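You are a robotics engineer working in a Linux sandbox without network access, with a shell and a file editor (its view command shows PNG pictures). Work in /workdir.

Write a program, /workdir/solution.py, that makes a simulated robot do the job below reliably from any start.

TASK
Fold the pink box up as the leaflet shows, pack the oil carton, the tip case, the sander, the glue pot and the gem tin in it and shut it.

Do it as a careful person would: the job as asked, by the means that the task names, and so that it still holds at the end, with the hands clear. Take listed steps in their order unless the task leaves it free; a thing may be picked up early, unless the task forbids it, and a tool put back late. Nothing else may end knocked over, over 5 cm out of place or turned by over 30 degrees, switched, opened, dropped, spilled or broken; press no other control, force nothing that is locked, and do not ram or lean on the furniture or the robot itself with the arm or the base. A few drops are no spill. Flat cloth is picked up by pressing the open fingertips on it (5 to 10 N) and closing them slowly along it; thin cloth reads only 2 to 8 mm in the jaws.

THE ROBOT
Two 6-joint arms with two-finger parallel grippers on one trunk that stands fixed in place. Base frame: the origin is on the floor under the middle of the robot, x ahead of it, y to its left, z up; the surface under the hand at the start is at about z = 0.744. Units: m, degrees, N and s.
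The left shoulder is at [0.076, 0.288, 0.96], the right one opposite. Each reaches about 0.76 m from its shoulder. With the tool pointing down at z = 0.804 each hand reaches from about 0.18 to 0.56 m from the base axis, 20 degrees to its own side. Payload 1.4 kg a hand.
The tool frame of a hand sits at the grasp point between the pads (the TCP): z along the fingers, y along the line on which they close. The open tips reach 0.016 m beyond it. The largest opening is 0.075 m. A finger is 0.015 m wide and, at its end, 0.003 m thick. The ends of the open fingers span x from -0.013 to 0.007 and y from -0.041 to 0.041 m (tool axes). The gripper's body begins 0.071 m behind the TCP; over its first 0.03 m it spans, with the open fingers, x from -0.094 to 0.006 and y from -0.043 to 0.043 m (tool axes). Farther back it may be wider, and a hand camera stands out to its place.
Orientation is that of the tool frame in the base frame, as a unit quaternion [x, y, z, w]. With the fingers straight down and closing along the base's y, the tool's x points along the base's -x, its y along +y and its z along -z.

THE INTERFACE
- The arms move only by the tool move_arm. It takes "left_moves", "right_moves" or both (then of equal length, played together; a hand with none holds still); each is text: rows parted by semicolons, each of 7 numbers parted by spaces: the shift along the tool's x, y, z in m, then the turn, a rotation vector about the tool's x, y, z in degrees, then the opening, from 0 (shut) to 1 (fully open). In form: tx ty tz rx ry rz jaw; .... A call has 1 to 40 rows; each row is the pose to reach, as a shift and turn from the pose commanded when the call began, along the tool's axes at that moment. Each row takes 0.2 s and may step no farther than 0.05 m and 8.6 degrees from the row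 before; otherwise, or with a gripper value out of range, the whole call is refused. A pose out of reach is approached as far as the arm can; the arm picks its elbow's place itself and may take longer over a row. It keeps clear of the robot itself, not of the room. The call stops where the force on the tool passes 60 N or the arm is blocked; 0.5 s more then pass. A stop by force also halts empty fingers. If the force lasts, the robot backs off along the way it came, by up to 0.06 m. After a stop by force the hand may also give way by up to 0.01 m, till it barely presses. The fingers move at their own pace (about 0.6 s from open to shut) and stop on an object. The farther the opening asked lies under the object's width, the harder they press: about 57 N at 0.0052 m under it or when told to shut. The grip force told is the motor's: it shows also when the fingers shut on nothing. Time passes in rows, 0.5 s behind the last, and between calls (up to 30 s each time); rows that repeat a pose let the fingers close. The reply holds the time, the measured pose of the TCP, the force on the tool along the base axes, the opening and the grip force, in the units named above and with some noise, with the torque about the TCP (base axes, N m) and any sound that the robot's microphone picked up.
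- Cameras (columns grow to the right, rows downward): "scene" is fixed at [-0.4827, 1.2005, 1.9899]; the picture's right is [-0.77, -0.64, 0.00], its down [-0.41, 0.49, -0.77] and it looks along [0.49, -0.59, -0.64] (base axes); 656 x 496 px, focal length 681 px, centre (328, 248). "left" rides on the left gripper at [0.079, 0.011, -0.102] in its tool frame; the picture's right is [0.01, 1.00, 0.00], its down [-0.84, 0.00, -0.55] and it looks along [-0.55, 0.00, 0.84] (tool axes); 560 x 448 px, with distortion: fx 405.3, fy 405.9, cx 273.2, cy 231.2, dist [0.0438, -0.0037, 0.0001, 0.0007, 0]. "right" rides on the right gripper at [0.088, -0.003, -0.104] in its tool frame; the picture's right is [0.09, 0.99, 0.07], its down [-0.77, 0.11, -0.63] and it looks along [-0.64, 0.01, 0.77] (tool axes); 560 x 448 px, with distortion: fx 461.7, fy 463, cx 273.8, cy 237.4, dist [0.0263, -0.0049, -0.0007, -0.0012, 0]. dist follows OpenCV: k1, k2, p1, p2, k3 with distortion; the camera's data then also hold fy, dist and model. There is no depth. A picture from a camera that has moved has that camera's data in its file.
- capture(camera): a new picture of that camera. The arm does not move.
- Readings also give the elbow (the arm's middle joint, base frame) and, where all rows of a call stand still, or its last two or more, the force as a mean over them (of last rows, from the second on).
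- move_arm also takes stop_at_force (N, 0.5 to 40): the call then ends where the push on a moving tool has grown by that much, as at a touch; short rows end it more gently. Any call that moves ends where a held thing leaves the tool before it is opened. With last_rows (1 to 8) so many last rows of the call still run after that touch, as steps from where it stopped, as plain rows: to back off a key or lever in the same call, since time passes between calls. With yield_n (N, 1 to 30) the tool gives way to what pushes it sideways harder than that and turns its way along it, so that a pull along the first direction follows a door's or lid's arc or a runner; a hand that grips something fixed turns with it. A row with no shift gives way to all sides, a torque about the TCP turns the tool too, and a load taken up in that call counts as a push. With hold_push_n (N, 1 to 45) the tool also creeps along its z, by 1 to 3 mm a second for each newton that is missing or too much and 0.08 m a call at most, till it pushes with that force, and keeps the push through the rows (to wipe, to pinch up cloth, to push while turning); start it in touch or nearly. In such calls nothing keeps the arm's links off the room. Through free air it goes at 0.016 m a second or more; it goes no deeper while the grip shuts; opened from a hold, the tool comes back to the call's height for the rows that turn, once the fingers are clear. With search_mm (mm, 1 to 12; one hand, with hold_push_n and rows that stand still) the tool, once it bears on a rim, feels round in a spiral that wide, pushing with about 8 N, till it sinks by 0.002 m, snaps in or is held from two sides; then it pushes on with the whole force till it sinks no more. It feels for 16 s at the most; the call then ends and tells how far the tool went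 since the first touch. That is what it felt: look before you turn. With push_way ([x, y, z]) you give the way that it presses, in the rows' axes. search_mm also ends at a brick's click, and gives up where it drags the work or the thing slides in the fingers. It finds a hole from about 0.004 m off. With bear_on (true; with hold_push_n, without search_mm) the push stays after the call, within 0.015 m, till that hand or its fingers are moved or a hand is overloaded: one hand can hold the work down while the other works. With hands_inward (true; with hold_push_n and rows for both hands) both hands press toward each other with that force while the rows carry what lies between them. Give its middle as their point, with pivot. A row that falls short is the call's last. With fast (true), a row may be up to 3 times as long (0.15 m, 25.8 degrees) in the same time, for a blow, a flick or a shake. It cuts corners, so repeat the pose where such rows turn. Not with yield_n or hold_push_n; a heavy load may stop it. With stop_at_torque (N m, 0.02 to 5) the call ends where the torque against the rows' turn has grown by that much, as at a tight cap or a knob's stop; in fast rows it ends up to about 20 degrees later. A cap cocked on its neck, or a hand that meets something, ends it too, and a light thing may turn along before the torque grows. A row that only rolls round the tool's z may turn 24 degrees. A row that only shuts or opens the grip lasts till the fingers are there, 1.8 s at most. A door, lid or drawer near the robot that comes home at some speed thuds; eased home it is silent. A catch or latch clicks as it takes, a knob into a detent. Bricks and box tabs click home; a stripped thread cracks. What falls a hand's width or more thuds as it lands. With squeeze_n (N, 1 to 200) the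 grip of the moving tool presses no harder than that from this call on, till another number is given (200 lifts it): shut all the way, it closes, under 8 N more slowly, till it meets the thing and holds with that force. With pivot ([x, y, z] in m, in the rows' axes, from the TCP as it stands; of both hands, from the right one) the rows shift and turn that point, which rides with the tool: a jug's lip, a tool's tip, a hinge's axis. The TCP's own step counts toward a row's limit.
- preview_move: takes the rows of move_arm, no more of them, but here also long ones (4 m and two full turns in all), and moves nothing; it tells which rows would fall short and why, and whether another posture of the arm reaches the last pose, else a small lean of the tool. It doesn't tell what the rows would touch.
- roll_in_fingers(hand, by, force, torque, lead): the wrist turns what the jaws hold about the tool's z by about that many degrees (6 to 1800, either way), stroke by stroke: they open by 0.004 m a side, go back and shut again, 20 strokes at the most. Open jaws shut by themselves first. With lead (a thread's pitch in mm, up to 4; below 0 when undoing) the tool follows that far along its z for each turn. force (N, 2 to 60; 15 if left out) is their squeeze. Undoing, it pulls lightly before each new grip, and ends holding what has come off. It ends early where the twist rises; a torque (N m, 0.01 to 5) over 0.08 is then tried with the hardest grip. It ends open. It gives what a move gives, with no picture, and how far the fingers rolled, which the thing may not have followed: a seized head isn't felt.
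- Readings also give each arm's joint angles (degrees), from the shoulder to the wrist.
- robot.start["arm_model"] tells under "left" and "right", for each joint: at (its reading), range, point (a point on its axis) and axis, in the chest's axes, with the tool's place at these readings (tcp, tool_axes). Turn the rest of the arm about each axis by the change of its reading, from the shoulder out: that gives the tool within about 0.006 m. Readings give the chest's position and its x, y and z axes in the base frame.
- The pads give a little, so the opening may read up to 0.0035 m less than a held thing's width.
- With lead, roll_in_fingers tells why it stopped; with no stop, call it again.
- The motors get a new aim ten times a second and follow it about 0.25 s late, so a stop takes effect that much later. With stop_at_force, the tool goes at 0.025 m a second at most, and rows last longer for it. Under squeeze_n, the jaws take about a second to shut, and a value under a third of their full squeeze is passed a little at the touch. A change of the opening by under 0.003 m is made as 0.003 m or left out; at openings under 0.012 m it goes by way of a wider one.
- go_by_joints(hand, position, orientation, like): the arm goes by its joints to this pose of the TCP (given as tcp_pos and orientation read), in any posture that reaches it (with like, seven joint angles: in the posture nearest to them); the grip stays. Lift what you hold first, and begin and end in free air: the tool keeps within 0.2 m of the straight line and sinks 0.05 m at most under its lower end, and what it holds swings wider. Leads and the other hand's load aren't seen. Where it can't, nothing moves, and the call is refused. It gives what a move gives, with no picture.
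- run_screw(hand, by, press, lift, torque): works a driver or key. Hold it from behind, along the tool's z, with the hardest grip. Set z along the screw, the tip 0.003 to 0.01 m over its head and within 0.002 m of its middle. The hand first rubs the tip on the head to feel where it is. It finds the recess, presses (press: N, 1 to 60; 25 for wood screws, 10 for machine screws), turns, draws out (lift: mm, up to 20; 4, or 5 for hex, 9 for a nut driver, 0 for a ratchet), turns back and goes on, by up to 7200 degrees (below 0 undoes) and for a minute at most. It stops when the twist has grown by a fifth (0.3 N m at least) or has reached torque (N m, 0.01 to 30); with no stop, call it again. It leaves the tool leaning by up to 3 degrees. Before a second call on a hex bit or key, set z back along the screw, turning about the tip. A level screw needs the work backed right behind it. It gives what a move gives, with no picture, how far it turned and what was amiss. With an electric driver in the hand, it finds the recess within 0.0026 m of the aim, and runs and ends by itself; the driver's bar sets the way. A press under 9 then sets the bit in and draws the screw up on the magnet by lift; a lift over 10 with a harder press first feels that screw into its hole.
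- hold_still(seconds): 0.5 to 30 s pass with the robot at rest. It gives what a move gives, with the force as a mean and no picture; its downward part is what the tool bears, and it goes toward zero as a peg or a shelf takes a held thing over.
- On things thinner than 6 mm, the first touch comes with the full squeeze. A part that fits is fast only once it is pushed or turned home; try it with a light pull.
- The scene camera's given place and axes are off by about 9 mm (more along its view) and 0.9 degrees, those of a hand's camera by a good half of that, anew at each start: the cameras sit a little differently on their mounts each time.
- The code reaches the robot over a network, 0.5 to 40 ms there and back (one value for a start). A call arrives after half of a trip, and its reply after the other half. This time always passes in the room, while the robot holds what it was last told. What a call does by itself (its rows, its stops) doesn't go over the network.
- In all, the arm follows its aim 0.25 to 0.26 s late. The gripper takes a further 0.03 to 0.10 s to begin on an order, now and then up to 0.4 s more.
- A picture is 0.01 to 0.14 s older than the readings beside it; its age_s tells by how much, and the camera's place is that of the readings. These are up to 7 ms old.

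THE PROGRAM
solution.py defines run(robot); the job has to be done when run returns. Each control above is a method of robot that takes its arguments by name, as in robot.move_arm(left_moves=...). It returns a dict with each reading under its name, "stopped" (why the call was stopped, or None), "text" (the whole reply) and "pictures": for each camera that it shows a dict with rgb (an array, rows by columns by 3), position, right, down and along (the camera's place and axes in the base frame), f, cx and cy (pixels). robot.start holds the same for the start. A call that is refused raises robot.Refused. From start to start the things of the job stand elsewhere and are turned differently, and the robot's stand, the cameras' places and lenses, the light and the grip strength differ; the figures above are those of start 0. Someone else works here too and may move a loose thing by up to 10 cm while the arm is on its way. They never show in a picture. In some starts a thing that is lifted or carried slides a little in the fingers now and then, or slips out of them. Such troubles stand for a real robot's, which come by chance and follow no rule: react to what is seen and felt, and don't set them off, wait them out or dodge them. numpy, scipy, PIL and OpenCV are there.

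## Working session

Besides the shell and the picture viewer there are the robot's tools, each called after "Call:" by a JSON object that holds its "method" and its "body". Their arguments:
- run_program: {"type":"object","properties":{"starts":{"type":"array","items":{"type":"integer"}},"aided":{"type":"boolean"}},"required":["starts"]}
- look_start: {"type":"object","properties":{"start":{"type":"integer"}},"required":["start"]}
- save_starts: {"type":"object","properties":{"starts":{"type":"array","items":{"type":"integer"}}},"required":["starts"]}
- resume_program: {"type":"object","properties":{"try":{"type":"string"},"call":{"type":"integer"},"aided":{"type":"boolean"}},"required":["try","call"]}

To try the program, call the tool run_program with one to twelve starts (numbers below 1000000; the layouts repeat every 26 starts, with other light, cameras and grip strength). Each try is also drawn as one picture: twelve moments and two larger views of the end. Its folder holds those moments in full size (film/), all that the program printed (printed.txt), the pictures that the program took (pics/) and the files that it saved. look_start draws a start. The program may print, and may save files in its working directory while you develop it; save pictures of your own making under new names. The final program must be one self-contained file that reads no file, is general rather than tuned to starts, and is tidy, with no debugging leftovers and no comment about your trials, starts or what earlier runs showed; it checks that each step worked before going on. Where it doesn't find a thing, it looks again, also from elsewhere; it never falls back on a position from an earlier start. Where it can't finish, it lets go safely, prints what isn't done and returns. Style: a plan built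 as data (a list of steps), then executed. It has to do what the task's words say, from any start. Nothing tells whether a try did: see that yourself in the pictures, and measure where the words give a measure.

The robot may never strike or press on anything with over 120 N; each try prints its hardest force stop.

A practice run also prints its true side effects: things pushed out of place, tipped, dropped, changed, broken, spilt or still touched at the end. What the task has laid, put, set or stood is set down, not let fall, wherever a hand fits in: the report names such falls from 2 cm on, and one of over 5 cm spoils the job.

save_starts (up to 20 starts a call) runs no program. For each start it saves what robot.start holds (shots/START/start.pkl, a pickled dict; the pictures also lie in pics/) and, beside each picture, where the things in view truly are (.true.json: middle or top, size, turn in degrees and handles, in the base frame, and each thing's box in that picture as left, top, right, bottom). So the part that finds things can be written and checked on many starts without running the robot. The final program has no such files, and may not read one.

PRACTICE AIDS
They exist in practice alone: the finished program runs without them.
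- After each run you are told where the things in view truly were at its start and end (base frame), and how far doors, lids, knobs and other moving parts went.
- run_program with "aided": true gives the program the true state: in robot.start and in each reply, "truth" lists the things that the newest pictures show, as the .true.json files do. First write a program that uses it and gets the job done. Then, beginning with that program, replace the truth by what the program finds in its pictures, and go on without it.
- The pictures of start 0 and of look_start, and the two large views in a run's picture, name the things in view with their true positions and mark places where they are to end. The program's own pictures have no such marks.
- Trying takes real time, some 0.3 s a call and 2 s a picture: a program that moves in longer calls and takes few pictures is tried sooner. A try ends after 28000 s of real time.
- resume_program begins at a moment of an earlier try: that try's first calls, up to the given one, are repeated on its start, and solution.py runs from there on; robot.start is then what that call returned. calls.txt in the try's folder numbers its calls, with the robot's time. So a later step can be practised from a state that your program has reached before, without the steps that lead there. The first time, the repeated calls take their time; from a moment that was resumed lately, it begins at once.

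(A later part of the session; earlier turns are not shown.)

Call:
{"method": "run_program", "body": {"starts": [280,281,259,260,261,262,263,264,265,266,267,268]}}

```text
start 280: the program ran to its end; ended at 2267 s after 1220 calls; force stops 0; side effects: none; picture: runs/178_start280/film.png
truly, at the start (base frame, m): pink box middle [0.435, 0.09, 0.737], turned -7.0 degrees; oil carton middle [0.505, -0.335, 0.754], turned 31.0 degrees; pink box inside top [0.435, 0.092, 0.739], turned -7.0 degrees; tip case middle [0.46, -0.302, 0.753], turned -134.0 degrees; sander middle [0.438, -0.253, 0.755], turned -125.0 degrees; glue pot middle [0.372, -0.139, 0.754], turned 21.0 degrees; gem tin middle [0.363, -0.2, 0.754], turned 162.0 degrees; pink box left front ear middle [0.303, 0.003, 0.737], turned to -0.0 degrees (shut 90.0, open 0.0); pink box left side middle [0.315, 0.105, 0.737], turned to 0.0 degrees (shut 90.0, open 0.0); pink box left back ear middle [0.327, 0.204, 0.737], turned to 0.0 degrees (shut 90.0, open 0.0); pink box front wall middle [0.423, -0.01, 0.737], turned to -0.0 degrees (shut 90.0, open 0.0); pink box wall top middle [0.42, -0.037, 0.737], turned to -0.0 degrees (shut 90.0, open 0.0); pink box inner wall middle [0.417, -0.064, 0.737], turned to -0.0 degrees (shut 90.0, open 0.0); pink box back wall middle [0.447, 0.19, 0.737], turned to -0.0 degrees (shut 90.0, open 0.0); pink box left lid wing middle [0.349, 0.301, 0.737], turned to 0.0 degrees (shut 90.0, open 0.0); pink box right front ear middle [0.543, -0.026, 0.737], turned to -0.0 degrees (shut 90.0, open 0.0)
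truly, at the end (base frame, m): pink box middle [0.346, 0.045, 0.737], turned -17.0 degrees; oil carton middle [0.395, 0.056, 0.748], turned 165.0 degrees; pink box inside top [0.347, 0.046, 0.739], turned -17.0 degrees; tip case middle [0.314, 0.083, 0.747], turned -16.0 degrees; sander middle [0.299, 0.035, 0.748], turned -17.0 degrees; glue pot middle [0.397, 0.003, 0.748], turned -88.0 degrees; gem tin middle [0.357, 0.015, 0.748], turned 53.0 degrees; pink box lid flap middle [0.369, 0.117, 0.922], turned to 72.7 degrees (shut 90.0, open 0.0); pink box left lid wing middle [0.279, 0.152, 0.848], turned to 76.5 degrees (shut 90.0, open 0.0); pink box lid middle [0.376, 0.141, 0.846], turned to 43.2 degrees (shut 90.0, open 0.0); pink box wall top middle [0.325, -0.026, 0.785], turned to 87.4 degrees (shut 90.0, open 0.0); pink box right lid wing middle [0.457, 0.097, 0.848], turned to 95.0 degrees (shut 90.0, open 0.0); pink box inner wall middle [0.326, -0.022, 0.762], turned to 91.7 degrees (shut 90.0, open 0.0); pink box front wall middle [0.324, -0.029, 0.761], turned to 89.4 degrees (shut 90.0, open 0.0); pink box left back ear middle [0.301, 0.134, 0.762], turned to 92.1 degrees (shut 90.0, open 0.0); pink box left side middle [0.254, 0.073, 0.761], turned to 89.1 degrees (shut 90.0, open 0.0)
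truly, parts that move: pink box left front ear turns from 90 (shut) to 0 (open) degrees: -0 at the start, -24.2 to 172 on the way, 89.6 at the end; pink box left side turns from 90 (shut) to 0 (open) degrees: 0 at the start, 0 to 144.8 on the way, 89.1 at the end; pink box left back ear turns from 90 (shut) to 0 (open) degrees: 0 at the start, -24.2 to 172 on the way, 92.1 at the end; pink box front wall turns from 90 (shut) to 0 (open) degrees: -0 at the start, -0.4 to 90.8 on the way, 89.4 at the end; pink box wall top turns from 90 (shut) to 0 (open) degrees: -0 at the start, -0 to 98.6 on the way, 87.4 at the end; pink box inner wall turns from 90 (shut) to 0 (open) degrees: -0 at the start, -0 to 113.4 on the way, 91.7 at the end; pink box back wall turns from 90 (shut) to 0 (open) degrees: -0 at the start, -0.6 to 91.4 on the way, 51.4 at the end; pink box left lid wing turns from 90 (shut) to 0 (open) degrees: 0 at the start, 0 to 172 on the way, 76.5 at the end
left side and right side: the left side does not rise
Not done: shut the lid

start 281: the program ran to its end; ended at 1489 s after 1101 calls; force stops 0; side effects: none; picture: runs/178_start281/film.png
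truly, at the start (base frame, m): pink box middle [0.35, 0.134, 0.748], turned -102.0 degrees; oil carton middle [0.406, -0.096, 0.764], turned -7.0 degrees; pink box inside top [0.352, 0.133, 0.749], turned -102.0 degrees; tip case middle [0.407, -0.158, 0.764], turned -146.0 degrees; sander middle [0.387, -0.217, 0.765], turned -27.0 degrees; glue pot middle [0.408, -0.293, 0.764], turned 178.0 degrees; gem tin middle [0.348, -0.339, 0.764], turned 11.0 degrees; pink box right front ear middle [0.225, 0.037, 0.748], turned to -0.0 degrees (shut 90.0, open 0.0); pink box right side middle [0.326, 0.016, 0.748], turned to 0.0 degrees (shut 90.0, open 0.0); kit goods board middle [0.399, -0.213, 0.751], turned -8.0 degrees; pink box front wall middle [0.251, 0.154, 0.748], turned to -0.0 degrees (shut 90.0, open 0.0); pink box wall top middle [0.225, 0.16, 0.748], turned to -0.0 degrees (shut 90.0, open 0.0); pink box inner wall middle [0.198, 0.165, 0.748], turned to -0.0 degrees (shut 90.0, open 0.0); pink box right back ear middle [0.424, -0.005, 0.748], turned to 0.0 degrees (shut 90.0, open 0.0); pink box back wall middle [0.449, 0.113, 0.748], turned to -0.0 degrees (shut 90.0, open 0.0); pink box left front ear middle [0.274, 0.273, 0.748], turned to -0.0 degrees (shut 90.0, open 0.0)
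truly, at the end (base frame, m): pink box middle [0.35, 0.098, 0.748], turned -19.0 degrees; pink box wall top middle [0.326, 0.028, 0.796], turned to 89.0 degrees (shut 90.0, open 0.0); pink box lid middle [0.353, 0.105, 0.798], turned to 90.8 degrees (shut 90.0, open 0.0); pink box lid flap middle [0.329, 0.036, 0.781], turned to 88.4 degrees (shut 90.0, open 0.0); pink box left back ear middle [0.309, 0.19, 0.772], turned to 89.4 degrees (shut 90.0, open 0.0); pink box inner wall middle [0.327, 0.032, 0.773], turned to 90.1 degrees (shut 90.0, open 0.0); pink box front wall middle [0.325, 0.025, 0.772], turned to 89.4 degrees (shut 90.0, open 0.0); pink box left front ear middle [0.262, 0.051, 0.772], turned to 89.6 degrees (shut 90.0, open 0.0); pink box back wall middle [0.376, 0.171, 0.772], turned to 87.2 degrees (shut 90.0, open 0.0); pink box left lid wing middle [0.266, 0.131, 0.78], turned to 92.5 degrees (shut 90.0, open 0.0); pink box left side middle [0.259, 0.13, 0.772], turned to 89.1 degrees (shut 90.0, open 0.0); pink box right lid wing middle [0.438, 0.071, 0.78], turned to 92.2 degrees (shut 90.0, open 0.0); pink box right side middle [0.442, 0.066, 0.772], turned to 89.1 degrees (shut 90.0, open 0.0); kit goods board middle [0.399, -0.212, 0.751], turned -10.0 degrees; leaflet middle [0.589, 0.534, 0.879], turned -82.0 degrees
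truly, parts that move: pink box right front ear turns from 90 (shut) to 0 (open) degrees: -0 at the start, -18.8 to 172 on the way, 89.6 at the end; pink box right side turns from 90 (shut) to 0 (open) degrees: 0 at the start, 0 to 142.7 on the way, 89.1 at the end; pink box front wall turns from 90 (shut) to 0 (open) degrees: -0 at the start, -0.7 to 91.4 on the way, 89.4 at the end; pink box wall top turns from 90 (shut) to 0 (open) degrees: -0 at the start, -0 to 98.5 on the way, 89 at the end; pink box inner wall turns from 90 (shut) to 0 (open) degrees: -0 at the start, -0 to 119.4 on the way, 90.1 at the end; pink box right back ear turns from 90 (shut) to 0 (open) degrees: 0 at the start, -18.7 to 172 on the way, 89.4 at the end; pink box back wall turns from 90 (shut) to 0 (open) degrees: -0 at the start, -0.7 to 90.6 on the way, 87.2 at the end; pink box left front ear turns from 90 (shut) to 0 (open) degrees: -0 at the start, -24.1 to 172 on the way, 89.6 at the end
oil carton: the oil carton has slipped out
oil carton: the oil carton has slipped out
The box is folded, packed and shut.

start 259: the program ran to its end; ended at 1359 s after 949 calls; force stops 0; side effects: none; picture: runs/178_start259/film.png
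truly, at the start (base frame, m): pink box middle [0.384, 0.107, 0.751], turned -110.0 degrees; oil carton middle [0.499, -0.302, 0.768], turned -154.0 degrees; pink box inside top [0.386, 0.107, 0.753], turned -110.0 degrees; tip case middle [0.487, -0.241, 0.766], turned -162.0 degrees; sander middle [0.462, -0.17, 0.767], turned -160.0 degrees; glue pot middle [0.554, -0.331, 0.768], turned 168.0 degrees; gem tin middle [0.534, -0.384, 0.767], turned 85.0 degrees; pink box right front ear middle [0.247, 0.028, 0.751], turned to -0.0 degrees (shut 90.0, open 0.0); pink box right side middle [0.344, -0.006, 0.751], turned to 0.0 degrees (shut 90.0, open 0.0); pink box front wall middle [0.289, 0.141, 0.751], turned to -0.0 degrees (shut 90.0, open 0.0); pink box wall top middle [0.263, 0.15, 0.751], turned to -0.0 degrees (shut 90.0, open 0.0); pink box inner wall middle [0.238, 0.159, 0.751], turned to -0.0 degrees (shut 90.0, open 0.0); pink box right back ear middle [0.438, -0.04, 0.751], turned to 0.0 degrees (shut 90.0, open 0.0); kit goods board middle [0.499, -0.281, 0.754], turned 24.0 degrees; pink box back wall middle [0.479, 0.073, 0.751], turned to -0.0 degrees (shut 90.0, open 0.0); pink box left front ear middle [0.328, 0.255, 0.751], turned to -0.0 degrees (shut 90.0, open 0.0)
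truly, at the end (base frame, m): pink box middle [0.37, 0.101, 0.751], turned -21.0 degrees; pink box wall top middle [0.344, 0.032, 0.799], turned to 84.5 degrees (shut 90.0, open 0.0); pink box lid middle [0.372, 0.108, 0.801], turned to 91.1 degrees (shut 90.0, open 0.0); pink box lid flap middle [0.347, 0.04, 0.783], turned to 88.2 degrees (shut 90.0, open 0.0); pink box inner wall middle [0.345, 0.036, 0.776], turned to 94.6 degrees (shut 90.0, open 0.0); pink box left back ear middle [0.33, 0.194, 0.775], turned to 89.4 degrees (shut 90.0, open 0.0); pink box front wall middle [0.343, 0.029, 0.775], turned to 89.4 degrees (shut 90.0, open 0.0); pink box left lid wing middle [0.286, 0.136, 0.783], turned to 92.8 degrees (shut 90.0, open 0.0); pink box left side middle [0.279, 0.135, 0.775], turned to 89.6 degrees (shut 90.0, open 0.0); pink box back wall middle [0.397, 0.174, 0.775], turned to 87.2 degrees (shut 90.0, open 0.0); pink box right lid wing middle [0.457, 0.072, 0.783], turned to 91.7 degrees (shut 90.0, open 0.0); pink box right side middle [0.46, 0.067, 0.775], turned to 90.4 degrees (shut 90.0, open 0.0); kit goods board middle [0.499, -0.281, 0.754], turned 24.0 degrees
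truly, parts that move: pink box right front ear turns from 90 (shut) to 0 (open) degrees: -0 at the start, -20.9 to 172 on the way, 89.6 at the end; pink box right side turns from 90 (shut) to 0 (open) degrees: 0 at the start, 0 to 143.6 on the way, 90.4 at the end; pink box front wall turns from 90 (shut) to 0 (open) degrees: -0 at the start, -1 to 91.3 on the way, 89.4 at the end; pink box wall top turns from 90 (shut) to 0 (open) degrees: -0 at the start, -0 to 89.1 on the way, 84.5 at the end; pink box inner wall turns from 90 (shut) to 0 (open) degrees: -0 at the start, -0 to 118.7 on the way, 94.6 at the end; pink box right back ear turns from 90 (shut) to 0 (open) degrees: 0 at the start, -20.9 to 172 on the way, 89.4 at the end; pink box back wall turns from 90 (shut) to 0 (open) degrees: -0 at the start, -1.2 to 90.6 on the way, 87.2 at the end; pink box left front ear turns from 90 (shut) to 0 (open) degrees: -0 at the start, -17.5 to 172 on the way, 89.6 at the end
left wing: the left wing has escaped the pinch
oil carton: the oil carton has slipped out
The box is folded, packed and shut.

start 260: the program ran to its end; ended at 1288 s after 870 calls; force stops 0; side effects: none; picture: runs/178_start260/film.png
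truly, at the start (base frame, m): pink box middle [0.391, 0.14, 0.746], turned -95.0 degrees; oil carton middle [0.503, -0.237, 0.761], turned 67.0 degrees; pink box inside top [0.393, 0.14, 0.747], turned -95.0 degrees; tip case middle [0.432, -0.192, 0.761], turned -121.0 degrees; sander middle [0.386, -0.177, 0.762], turned -115.0 degrees; glue pot middle [0.342, -0.166, 0.762], turned -162.0 degrees; gem tin middle [0.307, -0.115, 0.762], turned 36.0 degrees; pink box right front ear middle [0.278, 0.03, 0.746], turned to -0.0 degrees (shut 90.0, open 0.0); kit goods board middle [0.39, -0.184, 0.748], turned -111.0 degrees; pink box front wall middle [0.291, 0.15, 0.746], turned to -0.0 degrees (shut 90.0, open 0.0); pink box wall top middle [0.264, 0.153, 0.746], turned to -0.0 degrees (shut 90.0, open 0.0); pink box inner wall middle [0.237, 0.155, 0.746], turned to 0.0 degrees (shut 90.0, open 0.0); pink box right side middle [0.38, 0.02, 0.746], turned to 0.0 degrees (shut 90.0, open 0.0); pink box left front ear middle [0.301, 0.27, 0.746], turned to -0.0 degrees (shut 90.0, open 0.0); pink box right back ear middle [0.48, 0.011, 0.746], turned to 0.0 degrees (shut 90.0, open 0.0); pink box back wall middle [0.492, 0.131, 0.746], turned to -0.0 degrees (shut 90.0, open 0.0)
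truly, at the end (base frame, m): pink box middle [0.371, 0.098, 0.746], turned -20.0 degrees; pink box wall top middle [0.346, 0.029, 0.794], turned to 88.2 degrees (shut 90.0, open 0.0); pink box lid middle [0.373, 0.105, 0.796], turned to 90.9 degrees (shut 90.0, open 0.0); pink box lid flap middle [0.349, 0.036, 0.779], turned to 88.4 degrees (shut 90.0, open 0.0); pink box inner wall middle [0.347, 0.032, 0.77], turned to 91.0 degrees (shut 90.0, open 0.0); pink box front wall middle [0.345, 0.025, 0.77], turned to 89.4 degrees (shut 90.0, open 0.0); pink box left back ear middle [0.33, 0.19, 0.77], turned to 89.4 degrees (shut 90.0, open 0.0); pink box left lid wing middle [0.286, 0.132, 0.778], turned to 92.7 degrees (shut 90.0, open 0.0); pink box back wall middle [0.397, 0.171, 0.77], turned to 87.2 degrees (shut 90.0, open 0.0); pink box left side middle [0.28, 0.13, 0.77], turned to 89.5 degrees (shut 90.0, open 0.0); pink box right lid wing middle [0.457, 0.071, 0.778], turned to 93.5 degrees (shut 90.0, open 0.0); pink box right side middle [0.461, 0.065, 0.77], turned to 90.3 degrees (shut 90.0, open 0.0); kit goods board middle [0.393, -0.186, 0.748], turned -111.0 degrees; leaflet middle [0.569, 0.525, 0.877], turned -87.0 degrees
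truly, parts that move: pink box right front ear turns from 90 (shut) to 0 (open) degrees: -0 at the start, -19.3 to 172 on the way, 89.6 at the end; pink box front wall turns from 90 (shut) to 0 (open) degrees: -0 at the start, -0.7 to 90.9 on the way, 89.4 at the end; pink box wall top turns from 90 (shut) to 0 (open) degrees: -0 at the start, -0 to 98.4 on the way, 88.2 at the end; pink box inner wall turns from 90 (shut) to 0 (open) degrees: 0 at the start, 0 to 114.3 on the way, 91 at the end; pink box right side turns from 90 (shut) to 0 (open) degrees: 0 at the start, 0 to 143 on the way, 90.3 at the end; pink box left front ear turns from 90 (shut) to 0 (open) degrees: -0 at the start, -22.1 to 172 on the way, 89.6 at the end; pink box right back ear turns from 90 (shut) to 0 (open) degrees: 0 at the start, -19.2 to 172 on the way, 89.4 at the end; pink box back wall turns from 90 (shut) to 0 (open) degrees: -0 at the start, -1.1 to 91.1 on the way, 87.2 at the end
The box is folded, packed and shut.

start 261: the program ran to its end; ended at 1453 s after 1057 calls; force stops 0; side effects: none; picture: runs/178_start261/film.png
truly, at the start (base frame, m): pink box middle [0.333, 0.212, 0.737], turned -83.0 degrees; oil carton middle [0.372, -0.28, 0.754], turned 167.0 degrees; pink box inside top [0.335, 0.212, 0.738], turned -83.0 degrees; tip case middle [0.372, -0.196, 0.753], turned 22.0 degrees; sander middle [0.341, -0.145, 0.754], turned 166.0 degrees; glue pot middle [0.308, -0.063, 0.753], turned 83.0 degrees; gem tin middle [0.335, -0.012, 0.753], turned -73.0 degrees; kit goods board middle [0.342, -0.15, 0.74], turned -167.0 degrees; pink box right side middle [0.348, 0.092, 0.737], turned to 0.0 degrees (shut 90.0, open 0.0);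 pink box right front ear middle [0.246, 0.079, 0.737], turned to -0.0 degrees (shut 90.0, open 0.0); pink box front wall middle [0.233, 0.199, 0.737], turned to -0.0 degrees (shut 90.0, open 0.0); pink box wall top middle [0.206, 0.196, 0.737], turned to -0.0 degrees (shut 90.0, open 0.0); pink box inner wall middle [0.179, 0.192, 0.737], turned to 0.0 degrees (shut 90.0, open 0.0); pink box right back ear middle [0.447, 0.104, 0.737], turned to 0.0 degrees (shut 90.0, open 0.0); pink box back wall middle [0.433, 0.224, 0.737], turned to -0.0 degrees (shut 90.0, open 0.0); pink box left side middle [0.318, 0.331, 0.737], turned to 0.0 degrees (shut 90.0, open 0.0)
truly, at the end (base frame, m): pink box middle [0.382, 0.12, 0.737], turned -19.0 degrees; pink box wall top middle [0.357, 0.051, 0.785], turned to 88.5 degrees (shut 90.0, open 0.0); pink box lid middle [0.384, 0.127, 0.785], turned to 92.1 degrees (shut 90.0, open 0.0); pink box left back ear middle [0.34, 0.213, 0.761], turned to 89.4 degrees (shut 90.0, open 0.0); pink box lid flap middle [0.36, 0.059, 0.766], turned to 87.4 degrees (shut 90.0, open 0.0); pink box left front ear middle [0.294, 0.073, 0.761], turned to 89.6 degrees (shut 90.0, open 0.0); pink box inner wall middle [0.359, 0.054, 0.761], turned to 90.7 degrees (shut 90.0, open 0.0); pink box front wall middle [0.356, 0.048, 0.761], turned to 89.4 degrees (shut 90.0, open 0.0); pink box left lid wing middle [0.298, 0.154, 0.767], turned to 94.5 degrees (shut 90.0, open 0.0); pink box left side middle [0.291, 0.152, 0.761], turned to 89.7 degrees (shut 90.0, open 0.0); pink box back wall middle [0.407, 0.193, 0.761], turned to 87.3 degrees (shut 90.0, open 0.0); pink box right lid wing middle [0.469, 0.094, 0.767], turned to 93.3 degrees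 (shut 90.0, open 0.0); pink box right side middle [0.473, 0.088, 0.761], turned to 89.3 degrees (shut 90.0, open 0.0); kit goods board middle [0.342, -0.15, 0.74], turned -167.0 degrees; leaflet middle [0.539, 0.584, 0.868], turned -91.0 degrees
truly, parts that move: pink box right side turns from 90 (shut) to 0 (open) degrees: 0 at the start, 0 to 143.3 on the way, 89.3 at the end; pink box right front ear turns from 90 (shut) to 0 (open) degrees: -0 at the start, -20.1 to 172 on the way, 89.6 at the end; pink box front wall turns from 90 (shut) to 0 (open) degrees: -0 at the start, -0.7 to 91 on the way, 89.4 at the end; pink box wall top turns from 90 (shut) to 0 (open) degrees: -0 at the start, -0 to 98.7 on the way, 88.5 at the end; pink box inner wall turns from 90 (shut) to 0 (open) degrees: 0 at the start, 0 to 117.6 on the way, 90.7 at the end; pink box right back ear turns from 90 (shut) to 0 (open) degrees: 0 at the start, -20.1 to 172 on the way, 89.4 at the end; pink box back wall turns from 90 (shut) to 0 (open) degrees: -0 at the start, -1 to 90.6 on the way, 87.3 at the end; pink box left side turns from 90 (shut) to 0 (open) degrees: 0 at the start, 0 to 143.9 on the way, 89.7 at the end
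tip case: the tip case is not to be seen from close by
The box is folded, packed and shut.

start 262: the program ran to its end; ended at 1346 s after 925 calls; force stops 0; side effects: none; picture: runs/178_start262/film.png
truly, at the start (base frame, m): pink box middle [0.451, 0.2, 0.741], turned -82.0 degrees; oil carton middle [0.339, -0.073, 0.757], turned -93.0 degrees; pink box inside top [0.452, 0.2, 0.742], turned -82.0 degrees; tip case middle [0.419, -0.074, 0.756], turned -98.0 degrees; sander middle [0.466, -0.109, 0.757], turned 50.0 degrees; glue pot middle [0.517, -0.117, 0.757], turned -18.0 degrees; gem tin middle [0.552, -0.155, 0.757], turned -85.0 degrees; pink box inner wall middle [0.297, 0.179, 0.741], turned to -0.0 degrees (shut 90.0, open 0.0); pink box wall top middle [0.324, 0.183, 0.741], turned to -0.0 degrees (shut 90.0, open 0.0); pink box front wall middle [0.351, 0.187, 0.741], turned to -0.0 degrees (shut 90.0, open 0.0); pink box right front ear middle [0.365, 0.067, 0.741], turned to -0.0 degrees (shut 90.0, open 0.0); kit goods board middle [0.461, -0.094, 0.744], turned 76.0 degrees; pink box right side middle [0.467, 0.08, 0.741], turned to 0.0 degrees (shut 90.0, open 0.0); pink box left front ear middle [0.333, 0.306, 0.741], turned to -0.0 degrees (shut 90.0, open 0.0); pink box left side middle [0.435, 0.32, 0.741], turned to 0.0 degrees (shut 90.0, open 0.0); pink box back wall middle [0.551, 0.213, 0.741], turned to -0.0 degrees (shut 90.0, open 0.0)
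truly, at the end (base frame, m): pink box middle [0.362, 0.116, 0.741], turned -21.0 degrees; pink box wall top middle [0.337, 0.047, 0.789], turned to 88.5 degrees (shut 90.0, open 0.0); pink box lid middle [0.365, 0.123, 0.79], turned to 92.0 degrees (shut 90.0, open 0.0); pink box lid flap middle [0.339, 0.055, 0.771], turned to 87.6 degrees (shut 90.0, open 0.0); pink box inner wall middle [0.338, 0.051, 0.765], turned to 90.7 degrees (shut 90.0, open 0.0); pink box front wall middle [0.335, 0.044, 0.765], turned to 89.4 degrees (shut 90.0, open 0.0); pink box left front ear middle [0.273, 0.071, 0.765], turned to 89.6 degrees (shut 90.0, open 0.0); pink box left lid wing middle [0.279, 0.151, 0.771], turned to 94.3 degrees (shut 90.0, open 0.0); pink box left back ear middle [0.323, 0.209, 0.765], turned to 89.4 degrees (shut 90.0, open 0.0); pink box left side middle [0.272, 0.15, 0.765], turned to 89.2 degrees (shut 90.0, open 0.0); pink box back wall middle [0.39, 0.189, 0.765], turned to 87.3 degrees (shut 90.0, open 0.0); pink box right lid wing middle [0.449, 0.088, 0.771], turned to 93.0 degrees (shut 90.0, open 0.0); pink box right side middle [0.453, 0.082, 0.765], turned to 90.0 degrees (shut 90.0, open 0.0); kit goods board middle [0.469, -0.093, 0.744], turned 76.0 degrees
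truly, parts that move: pink box inner wall turns from 90 (shut) to 0 (open) degrees: -0 at the start, -0 to 121.2 on the way, 90.7 at the end; pink box wall top turns from 90 (shut) to 0 (open) degrees: -0 at the start, -0 to 98.4 on the way, 88.5 at the end; pink box front wall turns from 90 (shut) to 0 (open) degrees: -0 at the start, -0.3 to 91.3 on the way, 89.4 at the end; pink box right front ear turns from 90 (shut) to 0 (open) degrees: -0 at the start, -18.4 to 172 on the way, 89.6 at the end; pink box right side turns from 90 (shut) to 0 (open) degrees: 0 at the start, 0 to 142.6 on the way, 90 at the end; pink box left front ear turns from 90 (shut) to 0 (open) degrees: -0 at the start, -21.5 to 172 on the way, 89.6 at the end; pink box left side turns from 90 (shut) to 0 (open) degrees: 0 at the start, 0 to 143.8 on the way, 89.2 at the end; pink box back wall turns from 90 (shut) to 0 (open) degrees: -0 at the start, -1.2 to 90.7 on the way, 87.3 at the end
The box is folded, packed and shut.

start 263: the program ran to its end; ended at 1374 s after 914 calls; force stops 0; side effects: none; picture: runs/178_start263/film.png
truly, at the start (base frame, m): pink box middle [0.432, 0.185, 0.749], turned -98.0 degrees; oil carton middle [0.475, -0.04, 0.766], turned 128.0 degrees; pink box inside top [0.434, 0.184, 0.751], turned -98.0 degrees; tip case middle [0.459, -0.105, 0.765], turned -27.0 degrees; sander middle [0.418, -0.153, 0.766], turned 137.0 degrees; glue pot middle [0.398, -0.2, 0.765], turned -120.0 degrees; gem tin middle [0.329, -0.201, 0.765], turned 180.0 degrees; kit goods board middle [0.412, -0.143, 0.752], turned -40.0 degrees; pink box right front ear middle [0.314, 0.08, 0.749], turned to -0.0 degrees (shut 90.0, open 0.0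); pink box inner wall middle [0.279, 0.207, 0.749], turned to -0.0 degrees (shut 90.0, open 0.0); pink box wall top middle [0.305, 0.203, 0.749], turned to -0.0 degrees (shut 90.0, open 0.0); pink box front wall middle [0.333, 0.199, 0.749], turned to -0.0 degrees (shut 90.0, open 0.0); pink box right side middle [0.415, 0.065, 0.749], turned to 0.0 degrees (shut 90.0, open 0.0); pink box right back ear middle [0.514, 0.051, 0.749], turned to 0.0 degrees (shut 90.0, open 0.0); pink box left front ear middle [0.348, 0.318, 0.749], turned to -0.0 degrees (shut 90.0, open 0.0); pink box back wall middle [0.532, 0.17, 0.749], turned to -0.0 degrees (shut 90.0, open 0.0)
truly, at the end (base frame, m): pink box middle [0.362, 0.122, 0.749], turned -21.0 degrees; pink box wall top middle [0.336, 0.053, 0.798], turned to 84.0 degrees (shut 90.0, open 0.0); pink box lid middle [0.365, 0.129, 0.8], turned to 90.9 degrees (shut 90.0, open 0.0); pink box left back ear middle [0.323, 0.216, 0.773], turned to 89.4 degrees (shut 90.0, open 0.0); pink box lid flap middle [0.339, 0.061, 0.782], turned to 88.4 degrees (shut 90.0, open 0.0); pink box inner wall middle [0.338, 0.057, 0.774], turned to 95.1 degrees (shut 90.0, open 0.0); pink box left lid wing middle [0.278, 0.158, 0.781], turned to 90.4 degrees (shut 90.0, open 0.0); pink box front wall middle [0.335, 0.05, 0.773], turned to 89.4 degrees (shut 90.0, open 0.0); pink box back wall middle [0.39, 0.195, 0.773], turned to 87.2 degrees (shut 90.0, open 0.0); pink box left side middle [0.272, 0.156, 0.773], turned to 89.6 degrees (shut 90.0, open 0.0); pink box right lid wing middle [0.449, 0.093, 0.781], turned to 91.5 degrees (shut 90.0, open 0.0); pink box right side middle [0.453, 0.088, 0.773], turned to 90.4 degrees (shut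 90.0, open 0.0); kit goods board middle [0.412, -0.143, 0.752], turned -40.0 degrees
truly, parts that move: pink box right front ear turns from 90 (shut) to 0 (open) degrees: -0 at the start, -15 to 172 on the way, 89.6 at the end; pink box inner wall turns from 90 (shut) to 0 (open) degrees: -0 at the start, -0 to 109.8 on the way, 95.1 at the end; pink box wall top turns from 90 (shut) to 0 (open) degrees: -0 at the start, -0 to 96.6 on the way, 84 at the end; pink box front wall turns from 90 (shut) to 0 (open) degrees: -0 at the start, -0.6 to 91.2 on the way, 89.4 at the end; pink box right side turns from 90 (shut) to 0 (open) degrees: 0 at the start, 0 to 141.7 on the way, 90.4 at the end; pink box right back ear turns from 90 (shut) to 0 (open) degrees: 0 at the start, -15 to 172 on the way, 89.4 at the end; pink box left front ear turns from 90 (shut) to 0 (open) degrees: -0 at the start, -22.6 to 172 on the way, 89.6 at the end; pink box back wall turns from 90 (shut) to 0 (open) degrees: -0 at the start, -1.1 to 90.7 on the way, 87.2 at the end
The box is folded, packed and shut.

start 264: the program ran to its end; ended at 2201 s after 1495 calls; force stops 0; side effects: none; picture: runs/178_start264/film.png
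truly, at the start (base frame, m): pink box middle [0.387, 0.178, 0.734], turned -101.0 degrees; oil carton middle [0.349, -0.235, 0.75], turned -8.0 degrees; pink box inside top [0.388, 0.178, 0.736], turned -101.0 degrees; tip case middle [0.342, -0.169, 0.75], turned -158.0 degrees; sander middle [0.351, -0.109, 0.751], turned -19.0 degrees; glue pot middle [0.385, -0.033, 0.75], turned 23.0 degrees; gem tin middle [0.33, -0.059, 0.751], turned -121.0 degrees; pink box right side middle [0.364, 0.06, 0.734], turned to 0.0 degrees (shut 90.0, open 0.0); pink box right front ear middle [0.263, 0.079, 0.734], turned to -0.0 degrees (shut 90.0, open 0.0); pink box front wall middle [0.288, 0.197, 0.734], turned to -0.0 degrees (shut 90.0, open 0.0); pink box right back ear middle [0.462, 0.041, 0.734], turned to 0.0 degrees (shut 90.0, open 0.0); pink box wall top middle [0.261, 0.203, 0.734], turned to -0.0 degrees (shut 90.0, open 0.0); pink box inner wall middle [0.234, 0.208, 0.734], turned to 0.0 degrees (shut 90.0, open 0.0); kit goods board middle [0.358, -0.118, 0.737], turned 176.0 degrees; pink box back wall middle [0.486, 0.159, 0.734], turned to -0.0 degrees (shut 90.0, open 0.0); pink box left side middle [0.41, 0.296, 0.734], turned to 0.0 degrees (shut 90.0, open 0.0)
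truly, at the end (base frame, m): pink box middle [0.375, 0.133, 0.734], turned -11.0 degrees; pink box wall top middle [0.361, 0.061, 0.783], turned to 82.9 degrees (shut 90.0, open 0.0); pink box lid middle [0.376, 0.139, 0.786], turned to 87.6 degrees (shut 90.0, open 0.0); pink box left lid wing middle [0.268, 0.157, 0.79], turned to -12.6 degrees (shut 90.0, open 0.0); pink box left back ear middle [0.32, 0.217, 0.759], turned to 92.4 degrees (shut 90.0, open 0.0); pink box lid flap middle [0.363, 0.068, 0.77], turned to 91.9 degrees (shut 90.0, open 0.0); pink box back wall middle [0.39, 0.209, 0.758], turned to 89.4 degrees (shut 90.0, open 0.0); pink box left front ear middle [0.295, 0.074, 0.759], turned to 89.6 degrees (shut 90.0, open 0.0); pink box inner wall middle [0.362, 0.065, 0.759], turned to 96.2 degrees (shut 90.0, open 0.0); pink box front wall middle [0.361, 0.058, 0.758], turned to 89.4 degrees (shut 90.0, open 0.0); pink box left side middle [0.28, 0.152, 0.758], turned to 88.8 degrees (shut 90.0, open 0.0); pink box right lid wing middle [0.465, 0.118, 0.768], turned to 93.0 degrees (shut 90.0, open 0.0); pink box right side middle [0.47, 0.115, 0.758], turned to 89.7 degrees (shut 90.0, open 0.0); kit goods board middle [0.359, -0.121, 0.737], turned 175.0 degrees; leaflet middle [0.59, 0.561, 0.865], turned -98.0 degrees
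truly, parts that move: pink box right side turns from 90 (shut) to 0 (open) degrees: 0 at the start, 0 to 140.2 on the way, 89.7 at the end; pink box right front ear turns from 90 (shut) to 0 (open) degrees: -0 at the start, -11.8 to 172 on the way, 89.6 at the end; pink box front wall turns from 90 (shut) to 0 (open) degrees: -0 at the start, -0.3 to 91.4 on the way, 89.4 at the end; pink box right back ear turns from 90 (shut) to 0 (open) degrees: 0 at the start, -11.7 to 172 on the way, 91.7 at the end; pink box wall top turns from 90 (shut) to 0 (open) degrees: -0 at the start, -0 to 99.1 on the way, 82.9 at the end; pink box inner wall turns from 90 (shut) to 0 (open) degrees: 0 at the start, 0 to 117.6 on the way, 96.2 at the end; pink box back wall turns from 90 (shut) to 0 (open) degrees: -0 at the start, -1.6 to 91.6 on the way, 89.4 at the end; pink box left side turns from 90 (shut) to 0 (open) degrees: 0 at the start, 0 to 143.4 on the way, 88.8 at the end
left back ear: the left back ear has escaped the pinch
left back ear: the left back ear has escaped the pinch
sander: the fingers missed the sander
The box is folded, packed and shut.

start 265: the program ran to its end; ended at 1324 s after 915 calls; force stops 0; side effects: none; picture: runs/178_start265/film.png
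truly, at the start (base frame, m): pink box middle [0.463, 0.114, 0.742], turned -84.0 degrees; oil carton middle [0.548, -0.236, 0.758], turned 41.0 degrees; pink box inside top [0.465, 0.115, 0.744], turned -84.0 degrees; tip case middle [0.488, -0.221, 0.757], turned -121.0 degrees; sander middle [0.447, -0.2, 0.758], turned 60.0 degrees; glue pot middle [0.396, -0.16, 0.757], turned 28.0 degrees; gem tin middle [0.372, -0.09, 0.757], turned 9.0 degrees; kit goods board middle [0.445, -0.178, 0.745], turned -130.0 degrees; pink box inner wall middle [0.309, 0.097, 0.742], turned to 0.0 degrees (shut 90.0, open 0.0); pink box wall top middle [0.336, 0.1, 0.742], turned to -0.0 degrees (shut 90.0, open 0.0); pink box front wall middle [0.363, 0.103, 0.742], turned to -0.0 degrees (shut 90.0, open 0.0); pink box right front ear middle [0.374, -0.017, 0.742], turned to -0.0 degrees (shut 90.0, open 0.0); pink box left front ear middle [0.348, 0.223, 0.742], turned to -0.0 degrees (shut 90.0, open 0.0); pink box right side middle [0.476, -0.006, 0.742], turned to 0.0 degrees (shut 90.0, open 0.0); pink box left side middle [0.45, 0.234, 0.742], turned to 0.0 degrees (shut 90.0, open 0.0); pink box back wall middle [0.563, 0.125, 0.742], turned to -0.0 degrees (shut 90.0, open 0.0)
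truly, at the end (base frame, m): pink box middle [0.37, 0.101, 0.742], turned -20.0 degrees; pink box wall top middle [0.344, 0.032, 0.79], turned to 88.3 degrees (shut 90.0, open 0.0); pink box lid middle [0.372, 0.107, 0.792], turned to 91.4 degrees (shut 90.0, open 0.0); pink box lid flap middle [0.347, 0.039, 0.774], turned to 88.0 degrees (shut 90.0, open 0.0); pink box left back ear middle [0.331, 0.193, 0.766], turned to 89.4 degrees (shut 90.0, open 0.0); pink box inner wall middle [0.346, 0.035, 0.767], turned to 90.9 degrees (shut 90.0, open 0.0); pink box front wall middle [0.343, 0.028, 0.766], turned to 89.4 degrees (shut 90.0, open 0.0); pink box back wall middle [0.397, 0.173, 0.766], turned to 87.3 degrees (shut 90.0, open 0.0); pink box left lid wing middle [0.286, 0.136, 0.774], turned to 93.0 degrees (shut 90.0, open 0.0); pink box left side middle [0.28, 0.134, 0.766], turned to 90.7 degrees (shut 90.0, open 0.0); pink box right lid wing middle [0.457, 0.072, 0.773], turned to 92.3 degrees (shut 90.0, open 0.0); pink box right side middle [0.46, 0.067, 0.766], turned to 90.5 degrees (shut 90.0, open 0.0); kit goods board middle [0.452, -0.186, 0.745], turned -129.0 degrees
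truly, parts that move: pink box inner wall turns from 90 (shut) to 0 (open) degrees: 0 at the start, 0 to 119.7 on the way, 90.9 at the end; pink box wall top turns from 90 (shut) to 0 (open) degrees: -0 at the start, -0 to 94.1 on the way, 88.3 at the end; pink box front wall turns from 90 (shut) to 0 (open) degrees: -0 at the start, -0.2 to 91.3 on the way, 89.4 at the end; pink box right front ear turns from 90 (shut) to 0 (open) degrees: -0 at the start, -13.8 to 172 on the way, 89.6 at the end; pink box left front ear turns from 90 (shut) to 0 (open) degrees: -0 at the start, -18.4 to 172 on the way, 89.6 at the end; pink box right side turns from 90 (shut) to 0 (open) degrees: 0 at the start, 0 to 141.1 on the way, 90.5 at the end; pink box left side turns from 90 (shut) to 0 (open) degrees: 0 at the start, 0 to 142.6 on the way, 90.7 at the end; pink box back wall turns from 90 (shut) to 0 (open) degrees: -0 at the start, -0.5 to 90.6 on the way, 87.3 at the end
The box is folded, packed and shut.

start 266: the program ran to its end; ended at 1428 s after 1001 calls; force stops 0; side effects: none; picture: runs/178_start266/film.png
truly, at the start (base frame, m): pink box middle [0.398, 0.118, 0.749], turned -105.0 degrees; oil carton middle [0.387, -0.199, 0.767], turned -55.0 degrees; pink box inside top [0.4, 0.118, 0.751], turned -105.0 degrees; tip case middle [0.44, -0.146, 0.766], turned -24.0 degrees; sander middle [0.358, -0.243, 0.767], turned -49.0 degrees; glue pot middle [0.333, -0.284, 0.766], turned 0.0 degrees; gem tin middle [0.237, -0.274, 0.767], turned 65.0 degrees; kit goods board middle [0.363, -0.219, 0.753], turned -51.0 degrees; pink box right front ear middle [0.267, 0.029, 0.749], turned to -0.0 degrees (shut 90.0, open 0.0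); pink box front wall middle [0.301, 0.145, 0.749], turned to -0.0 degrees (shut 90.0, open 0.0); pink box wall top middle [0.275, 0.152, 0.749], turned to -0.0 degrees (shut 90.0, open 0.0); pink box inner wall middle [0.249, 0.16, 0.749], turned to 0.0 degrees (shut 90.0, open 0.0); pink box right side middle [0.366, 0.002, 0.749], turned to 0.0 degrees (shut 90.0, open 0.0); pink box right back ear middle [0.463, -0.025, 0.749], turned to 0.0 degrees (shut 90.0, open 0.0); pink box left front ear middle [0.332, 0.262, 0.749], turned to -0.0 degrees (shut 90.0, open 0.0); pink box back wall middle [0.495, 0.091, 0.749], turned to -0.0 degrees (shut 90.0, open 0.0)
truly, at the end (base frame, m): pink box middle [0.358, 0.1, 0.749], turned -20.0 degrees; pink box wall top middle [0.332, 0.031, 0.798], turned to 89.4 degrees (shut 90.0, open 0.0); pink box lid middle [0.36, 0.107, 0.799], turned to 91.6 degrees (shut 90.0, open 0.0); pink box lid flap middle [0.335, 0.039, 0.78], turned to 87.8 degrees (shut 90.0, open 0.0); pink box inner wall middle [0.334, 0.035, 0.774], turned to 89.8 degrees (shut 90.0, open 0.0); pink box left back ear middle [0.318, 0.193, 0.774], turned to 89.4 degrees (shut 90.0, open 0.0); pink box front wall middle [0.331, 0.028, 0.774], turned to 89.4 degrees (shut 90.0, open 0.0); pink box left lid wing middle [0.274, 0.135, 0.781], turned to 92.3 degrees (shut 90.0, open 0.0); pink box left side middle [0.267, 0.134, 0.774], turned to 89.6 degrees (shut 90.0, open 0.0); pink box left front ear middle [0.269, 0.055, 0.774], turned to 89.6 degrees (shut 90.0, open 0.0); pink box back wall middle [0.385, 0.173, 0.774], turned to 87.3 degrees (shut 90.0, open 0.0); pink box right lid wing middle [0.444, 0.072, 0.781], turned to 93.8 degrees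 (shut 90.0, open 0.0); pink box right side middle [0.448, 0.067, 0.774], turned to 90.5 degrees (shut 90.0, open 0.0); kit goods board middle [0.363, -0.219, 0.753], turned -51.0 degrees; leaflet middle [0.621, 0.472, 0.881], turned -86.0 degrees
truly, parts that move: pink box right front ear turns from 90 (shut) to 0 (open) degrees: -0 at the start, -19.5 to 172 on the way, 89.6 at the end; pink box front wall turns from 90 (shut) to 0 (open) degrees: -0 at the start, -3.3 to 90.6 on the way, 89.4 at the end; pink box wall top turns from 90 (shut) to 0 (open) degrees: -0 at the start, -0 to 98 on the way, 89.4 at the end; pink box inner wall turns from 90 (shut) to 0 (open) degrees: 0 at the start, 0 to 118.7 on the way, 89.8 at the end; pink box right side turns from 90 (shut) to 0 (open) degrees: 0 at the start, 0 to 143.1 on the way, 90.5 at the end; pink box right back ear turns from 90 (shut) to 0 (open) degrees: 0 at the start, -19.5 to 172 on the way, 89.4 at the end; pink box left front ear turns from 90 (shut) to 0 (open) degrees: -0 at the start, -25.5 to 172 on the way, 89.6 at the end; pink box back wall turns from 90 (shut) to 0 (open) degrees: -0 at the start, -0.8 to 90.6 on the way, 87.3 at the end
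The box is folded, packed and shut.

start 267: the program ran to its end; ended at 1392 s after 1009 calls; force stops 0; side effects: none; picture: runs/178_start267/film.png
truly, at the start (base frame, m): pink box middle [0.393, 0.118, 0.743], turned -94.0 degrees; oil carton middle [0.419, -0.286, 0.761], turned 7.0 degrees; pink box inside top [0.395, 0.118, 0.745], turned -94.0 degrees; tip case middle [0.385, -0.242, 0.76], turned 12.0 degrees; sander middle [0.383, -0.169, 0.76], turned -157.0 degrees; glue pot middle [0.345, -0.136, 0.76], turned 142.0 degrees; gem tin middle [0.349, -0.086, 0.76], turned -23.0 degrees; pink box front wall middle [0.293, 0.125, 0.743], turned to -0.0 degrees (shut 90.0, open 0.0); pink box wall top middle [0.265, 0.127, 0.743], turned to -0.0 degrees (shut 90.0, open 0.0); pink box inner wall middle [0.238, 0.129, 0.743], turned to -0.0 degrees (shut 90.0, open 0.0); pink box right front ear middle [0.282, 0.005, 0.743], turned to -0.0 degrees (shut 90.0, open 0.0); pink box right side middle [0.384, -0.002, 0.743], turned to 0.0 degrees (shut 90.0, open 0.0); kit goods board middle [0.37, -0.194, 0.746], turned -163.0 degrees; pink box left front ear middle [0.3, 0.246, 0.743], turned to -0.0 degrees (shut 90.0, open 0.0); pink box left side middle [0.402, 0.238, 0.743], turned to 0.0 degrees (shut 90.0, open 0.0); pink box back wall middle [0.494, 0.11, 0.743], turned to -0.0 degrees (shut 90.0, open 0.0)
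truly, at the end (base frame, m): pink box middle [0.355, 0.09, 0.743], turned -18.0 degrees; pink box wall top middle [0.333, 0.02, 0.791], turned to 86.8 degrees (shut 90.0, open 0.0); pink box lid middle [0.358, 0.097, 0.793], turned to 91.5 degrees (shut 90.0, open 0.0); pink box lid flap middle [0.336, 0.028, 0.775], turned to 88.0 degrees (shut 90.0, open 0.0); pink box inner wall middle [0.334, 0.024, 0.768], turned to 92.4 degrees (shut 90.0, open 0.0); pink box front wall middle [0.332, 0.017, 0.767], turned to 89.4 degrees (shut 90.0, open 0.0); pink box left back ear middle [0.312, 0.181, 0.767], turned to 89.4 degrees (shut 90.0, open 0.0); pink box left lid wing middle [0.27, 0.121, 0.775], turned to 93.7 degrees (shut 90.0, open 0.0); pink box left side middle [0.264, 0.119, 0.767], turned to 90.2 degrees (shut 90.0, open 0.0); pink box back wall middle [0.379, 0.164, 0.767], turned to 87.3 degrees (shut 90.0, open 0.0); pink box right lid wing middle [0.445, 0.065, 0.775], turned to 88.6 degrees (shut 90.0, open 0.0); pink box right side middle [0.447, 0.061, 0.767], turned to 90.4 degrees (shut 90.0, open 0.0); kit goods board middle [0.409, -0.196, 0.746], turned -168.0 degrees
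truly, parts that move: pink box front wall turns from 90 (shut) to 0 (open) degrees: -0 at the start, -0.1 to 90.9 on the way, 89.4 at the end; pink box wall top turns from 90 (shut) to 0 (open) degrees: -0 at the start, -0 to 97.9 on the way, 86.8 at the end; pink box inner wall turns from 90 (shut) to 0 (open) degrees: -0 at the start, -0 to 119.4 on the way, 92.4 at the end; pink box right front ear turns from 90 (shut) to 0 (open) degrees: -0 at the start, -24.9 to 172 on the way, 89.6 at the end; pink box right side turns from 90 (shut) to 0 (open) degrees: 0 at the start, 0 to 145.1 on the way, 90.4 at the end; pink box left front ear turns from 90 (shut) to 0 (open) degrees: -0 at the start, -27.9 to 172 on the way, 89.6 at the end; pink box left side turns from 90 (shut) to 0 (open) degrees: 0 at the start, 0 to 146.5 on the way, 90.2 at the end; pink box back wall turns from 90 (shut) to 0 (open) degrees: -0 at the start, -0.9 to 90.6 on the way, 87.3 at the end
left side and right side: the hands find no room
The box is folded, packed and shut.

start 268: the program ran to its end; ended at 1561 s after 1091 calls; force stops 0; side effects: none; picture: runs/178_start268/film.png
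truly, at the start (base frame, m): pink box middle [0.391, 0.229, 0.749], turned -79.0 degrees; oil carton middle [0.375, 0.027, 0.765], turned -145.0 degrees; pink box inside top [0.392, 0.229, 0.75], turned -79.0 degrees; tip case middle [0.417, -0.021, 0.764], turned -160.0 degrees; sander middle [0.464, -0.089, 0.765], turned -126.0 degrees; glue pot middle [0.533, -0.086, 0.764], turned 135.0 degrees; gem tin middle [0.513, -0.15, 0.765], turned 76.0 degrees; pink box right front ear middle [0.312, 0.092, 0.749], turned to -0.0 degrees (shut 90.0, open 0.0); pink box front wall middle [0.292, 0.21, 0.749], turned to -0.0 degrees (shut 90.0, open 0.0); pink box wall top middle [0.265, 0.205, 0.749], turned to -0.0 degrees (shut 90.0, open 0.0); pink box inner wall middle [0.238, 0.2, 0.749], turned to -0.0 degrees (shut 90.0, open 0.0); pink box right side middle [0.413, 0.11, 0.749], turned to 0.0 degrees (shut 90.0, open 0.0); pink box left front ear middle [0.268, 0.329, 0.749], turned to -0.0 degrees (shut 90.0, open 0.0); pink box right back ear middle [0.511, 0.129, 0.749], turned to 0.0 degrees (shut 90.0, open 0.0); pink box back wall middle [0.49, 0.248, 0.749], turned to -0.0 degrees (shut 90.0, open 0.0); pink box left side middle [0.368, 0.348, 0.749], turned to 0.0 degrees (shut 90.0, open 0.0)
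truly, at the end (base frame, m): pink box middle [0.368, 0.177, 0.749], turned -9.0 degrees; pink box inside top [0.369, 0.179, 0.75], turned -9.0 degrees; pink box wall top middle [0.357, 0.105, 0.797], turned to 85.8 degrees (shut 90.0, open 0.0); pink box lid middle [0.369, 0.184, 0.794], turned to 95.1 degrees (shut 90.0, open 0.0); pink box left lid wing middle [0.279, 0.196, 0.775], turned to 93.9 degrees (shut 90.0, open 0.0); pink box left side middle [0.273, 0.192, 0.773], turned to 90.0 degrees (shut 90.0, open 0.0); pink box left back ear middle [0.311, 0.261, 0.773], turned to 89.4 degrees (shut 90.0, open 0.0); pink box inner wall middle [0.358, 0.109, 0.774], turned to 93.3 degrees (shut 90.0, open 0.0); pink box lid flap middle [0.358, 0.113, 0.771], turned to 84.6 degrees (shut 90.0, open 0.0); pink box front wall middle [0.356, 0.102, 0.773], turned to 89.4 degrees (shut 90.0, open 0.0); pink box back wall middle [0.38, 0.254, 0.773], turned to 87.6 degrees (shut 90.0, open 0.0); pink box right lid wing middle [0.457, 0.168, 0.775], turned to 98.9 degrees (shut 90.0, open 0.0); pink box right side middle [0.464, 0.162, 0.773], turned to 90.1 degrees (shut 90.0, open 0.0); kit goods board middle [0.47, -0.071, 0.752], turned 44.0 degrees
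truly, parts that move: pink box right front ear turns from 90 (shut) to 0 (open) degrees: -0 at the start, -27.9 to 172 on the way, 89.6 at the end; pink box front wall turns from 90 (shut) to 0 (open) degrees: -0 at the start, -0.1 to 91.3 on the way, 89.4 at the end; pink box wall top turns from 90 (shut) to 0 (open) degrees: -0 at the start, -0 to 98.3 on the way, 85.8 at the end; pink box inner wall turns from 90 (shut) to 0 (open) degrees: -0 at the start, -0 to 118.4 on the way, 93.3 at the end; pink box right side turns from 90 (shut) to 0 (open) degrees: 0 at the start, 0 to 146.6 on the way, 90.1 at the end; pink box left front ear turns from 90 (shut) to 0 (open) degrees: -0 at the start, -11.9 to 172 on the way, 89.6 at the end; pink box right back ear turns from 90 (shut) to 0 (open) degrees: 0 at the start, -27.9 to 172 on the way, 89.4 at the end; pink box back wall turns from 90 (shut) to 0 (open) degrees: -0 at the start, -1.2 to 90.7 on the way, 87.6 at the end
tip case: the tip case is not where it was
The box is folded, packed and shut.
```

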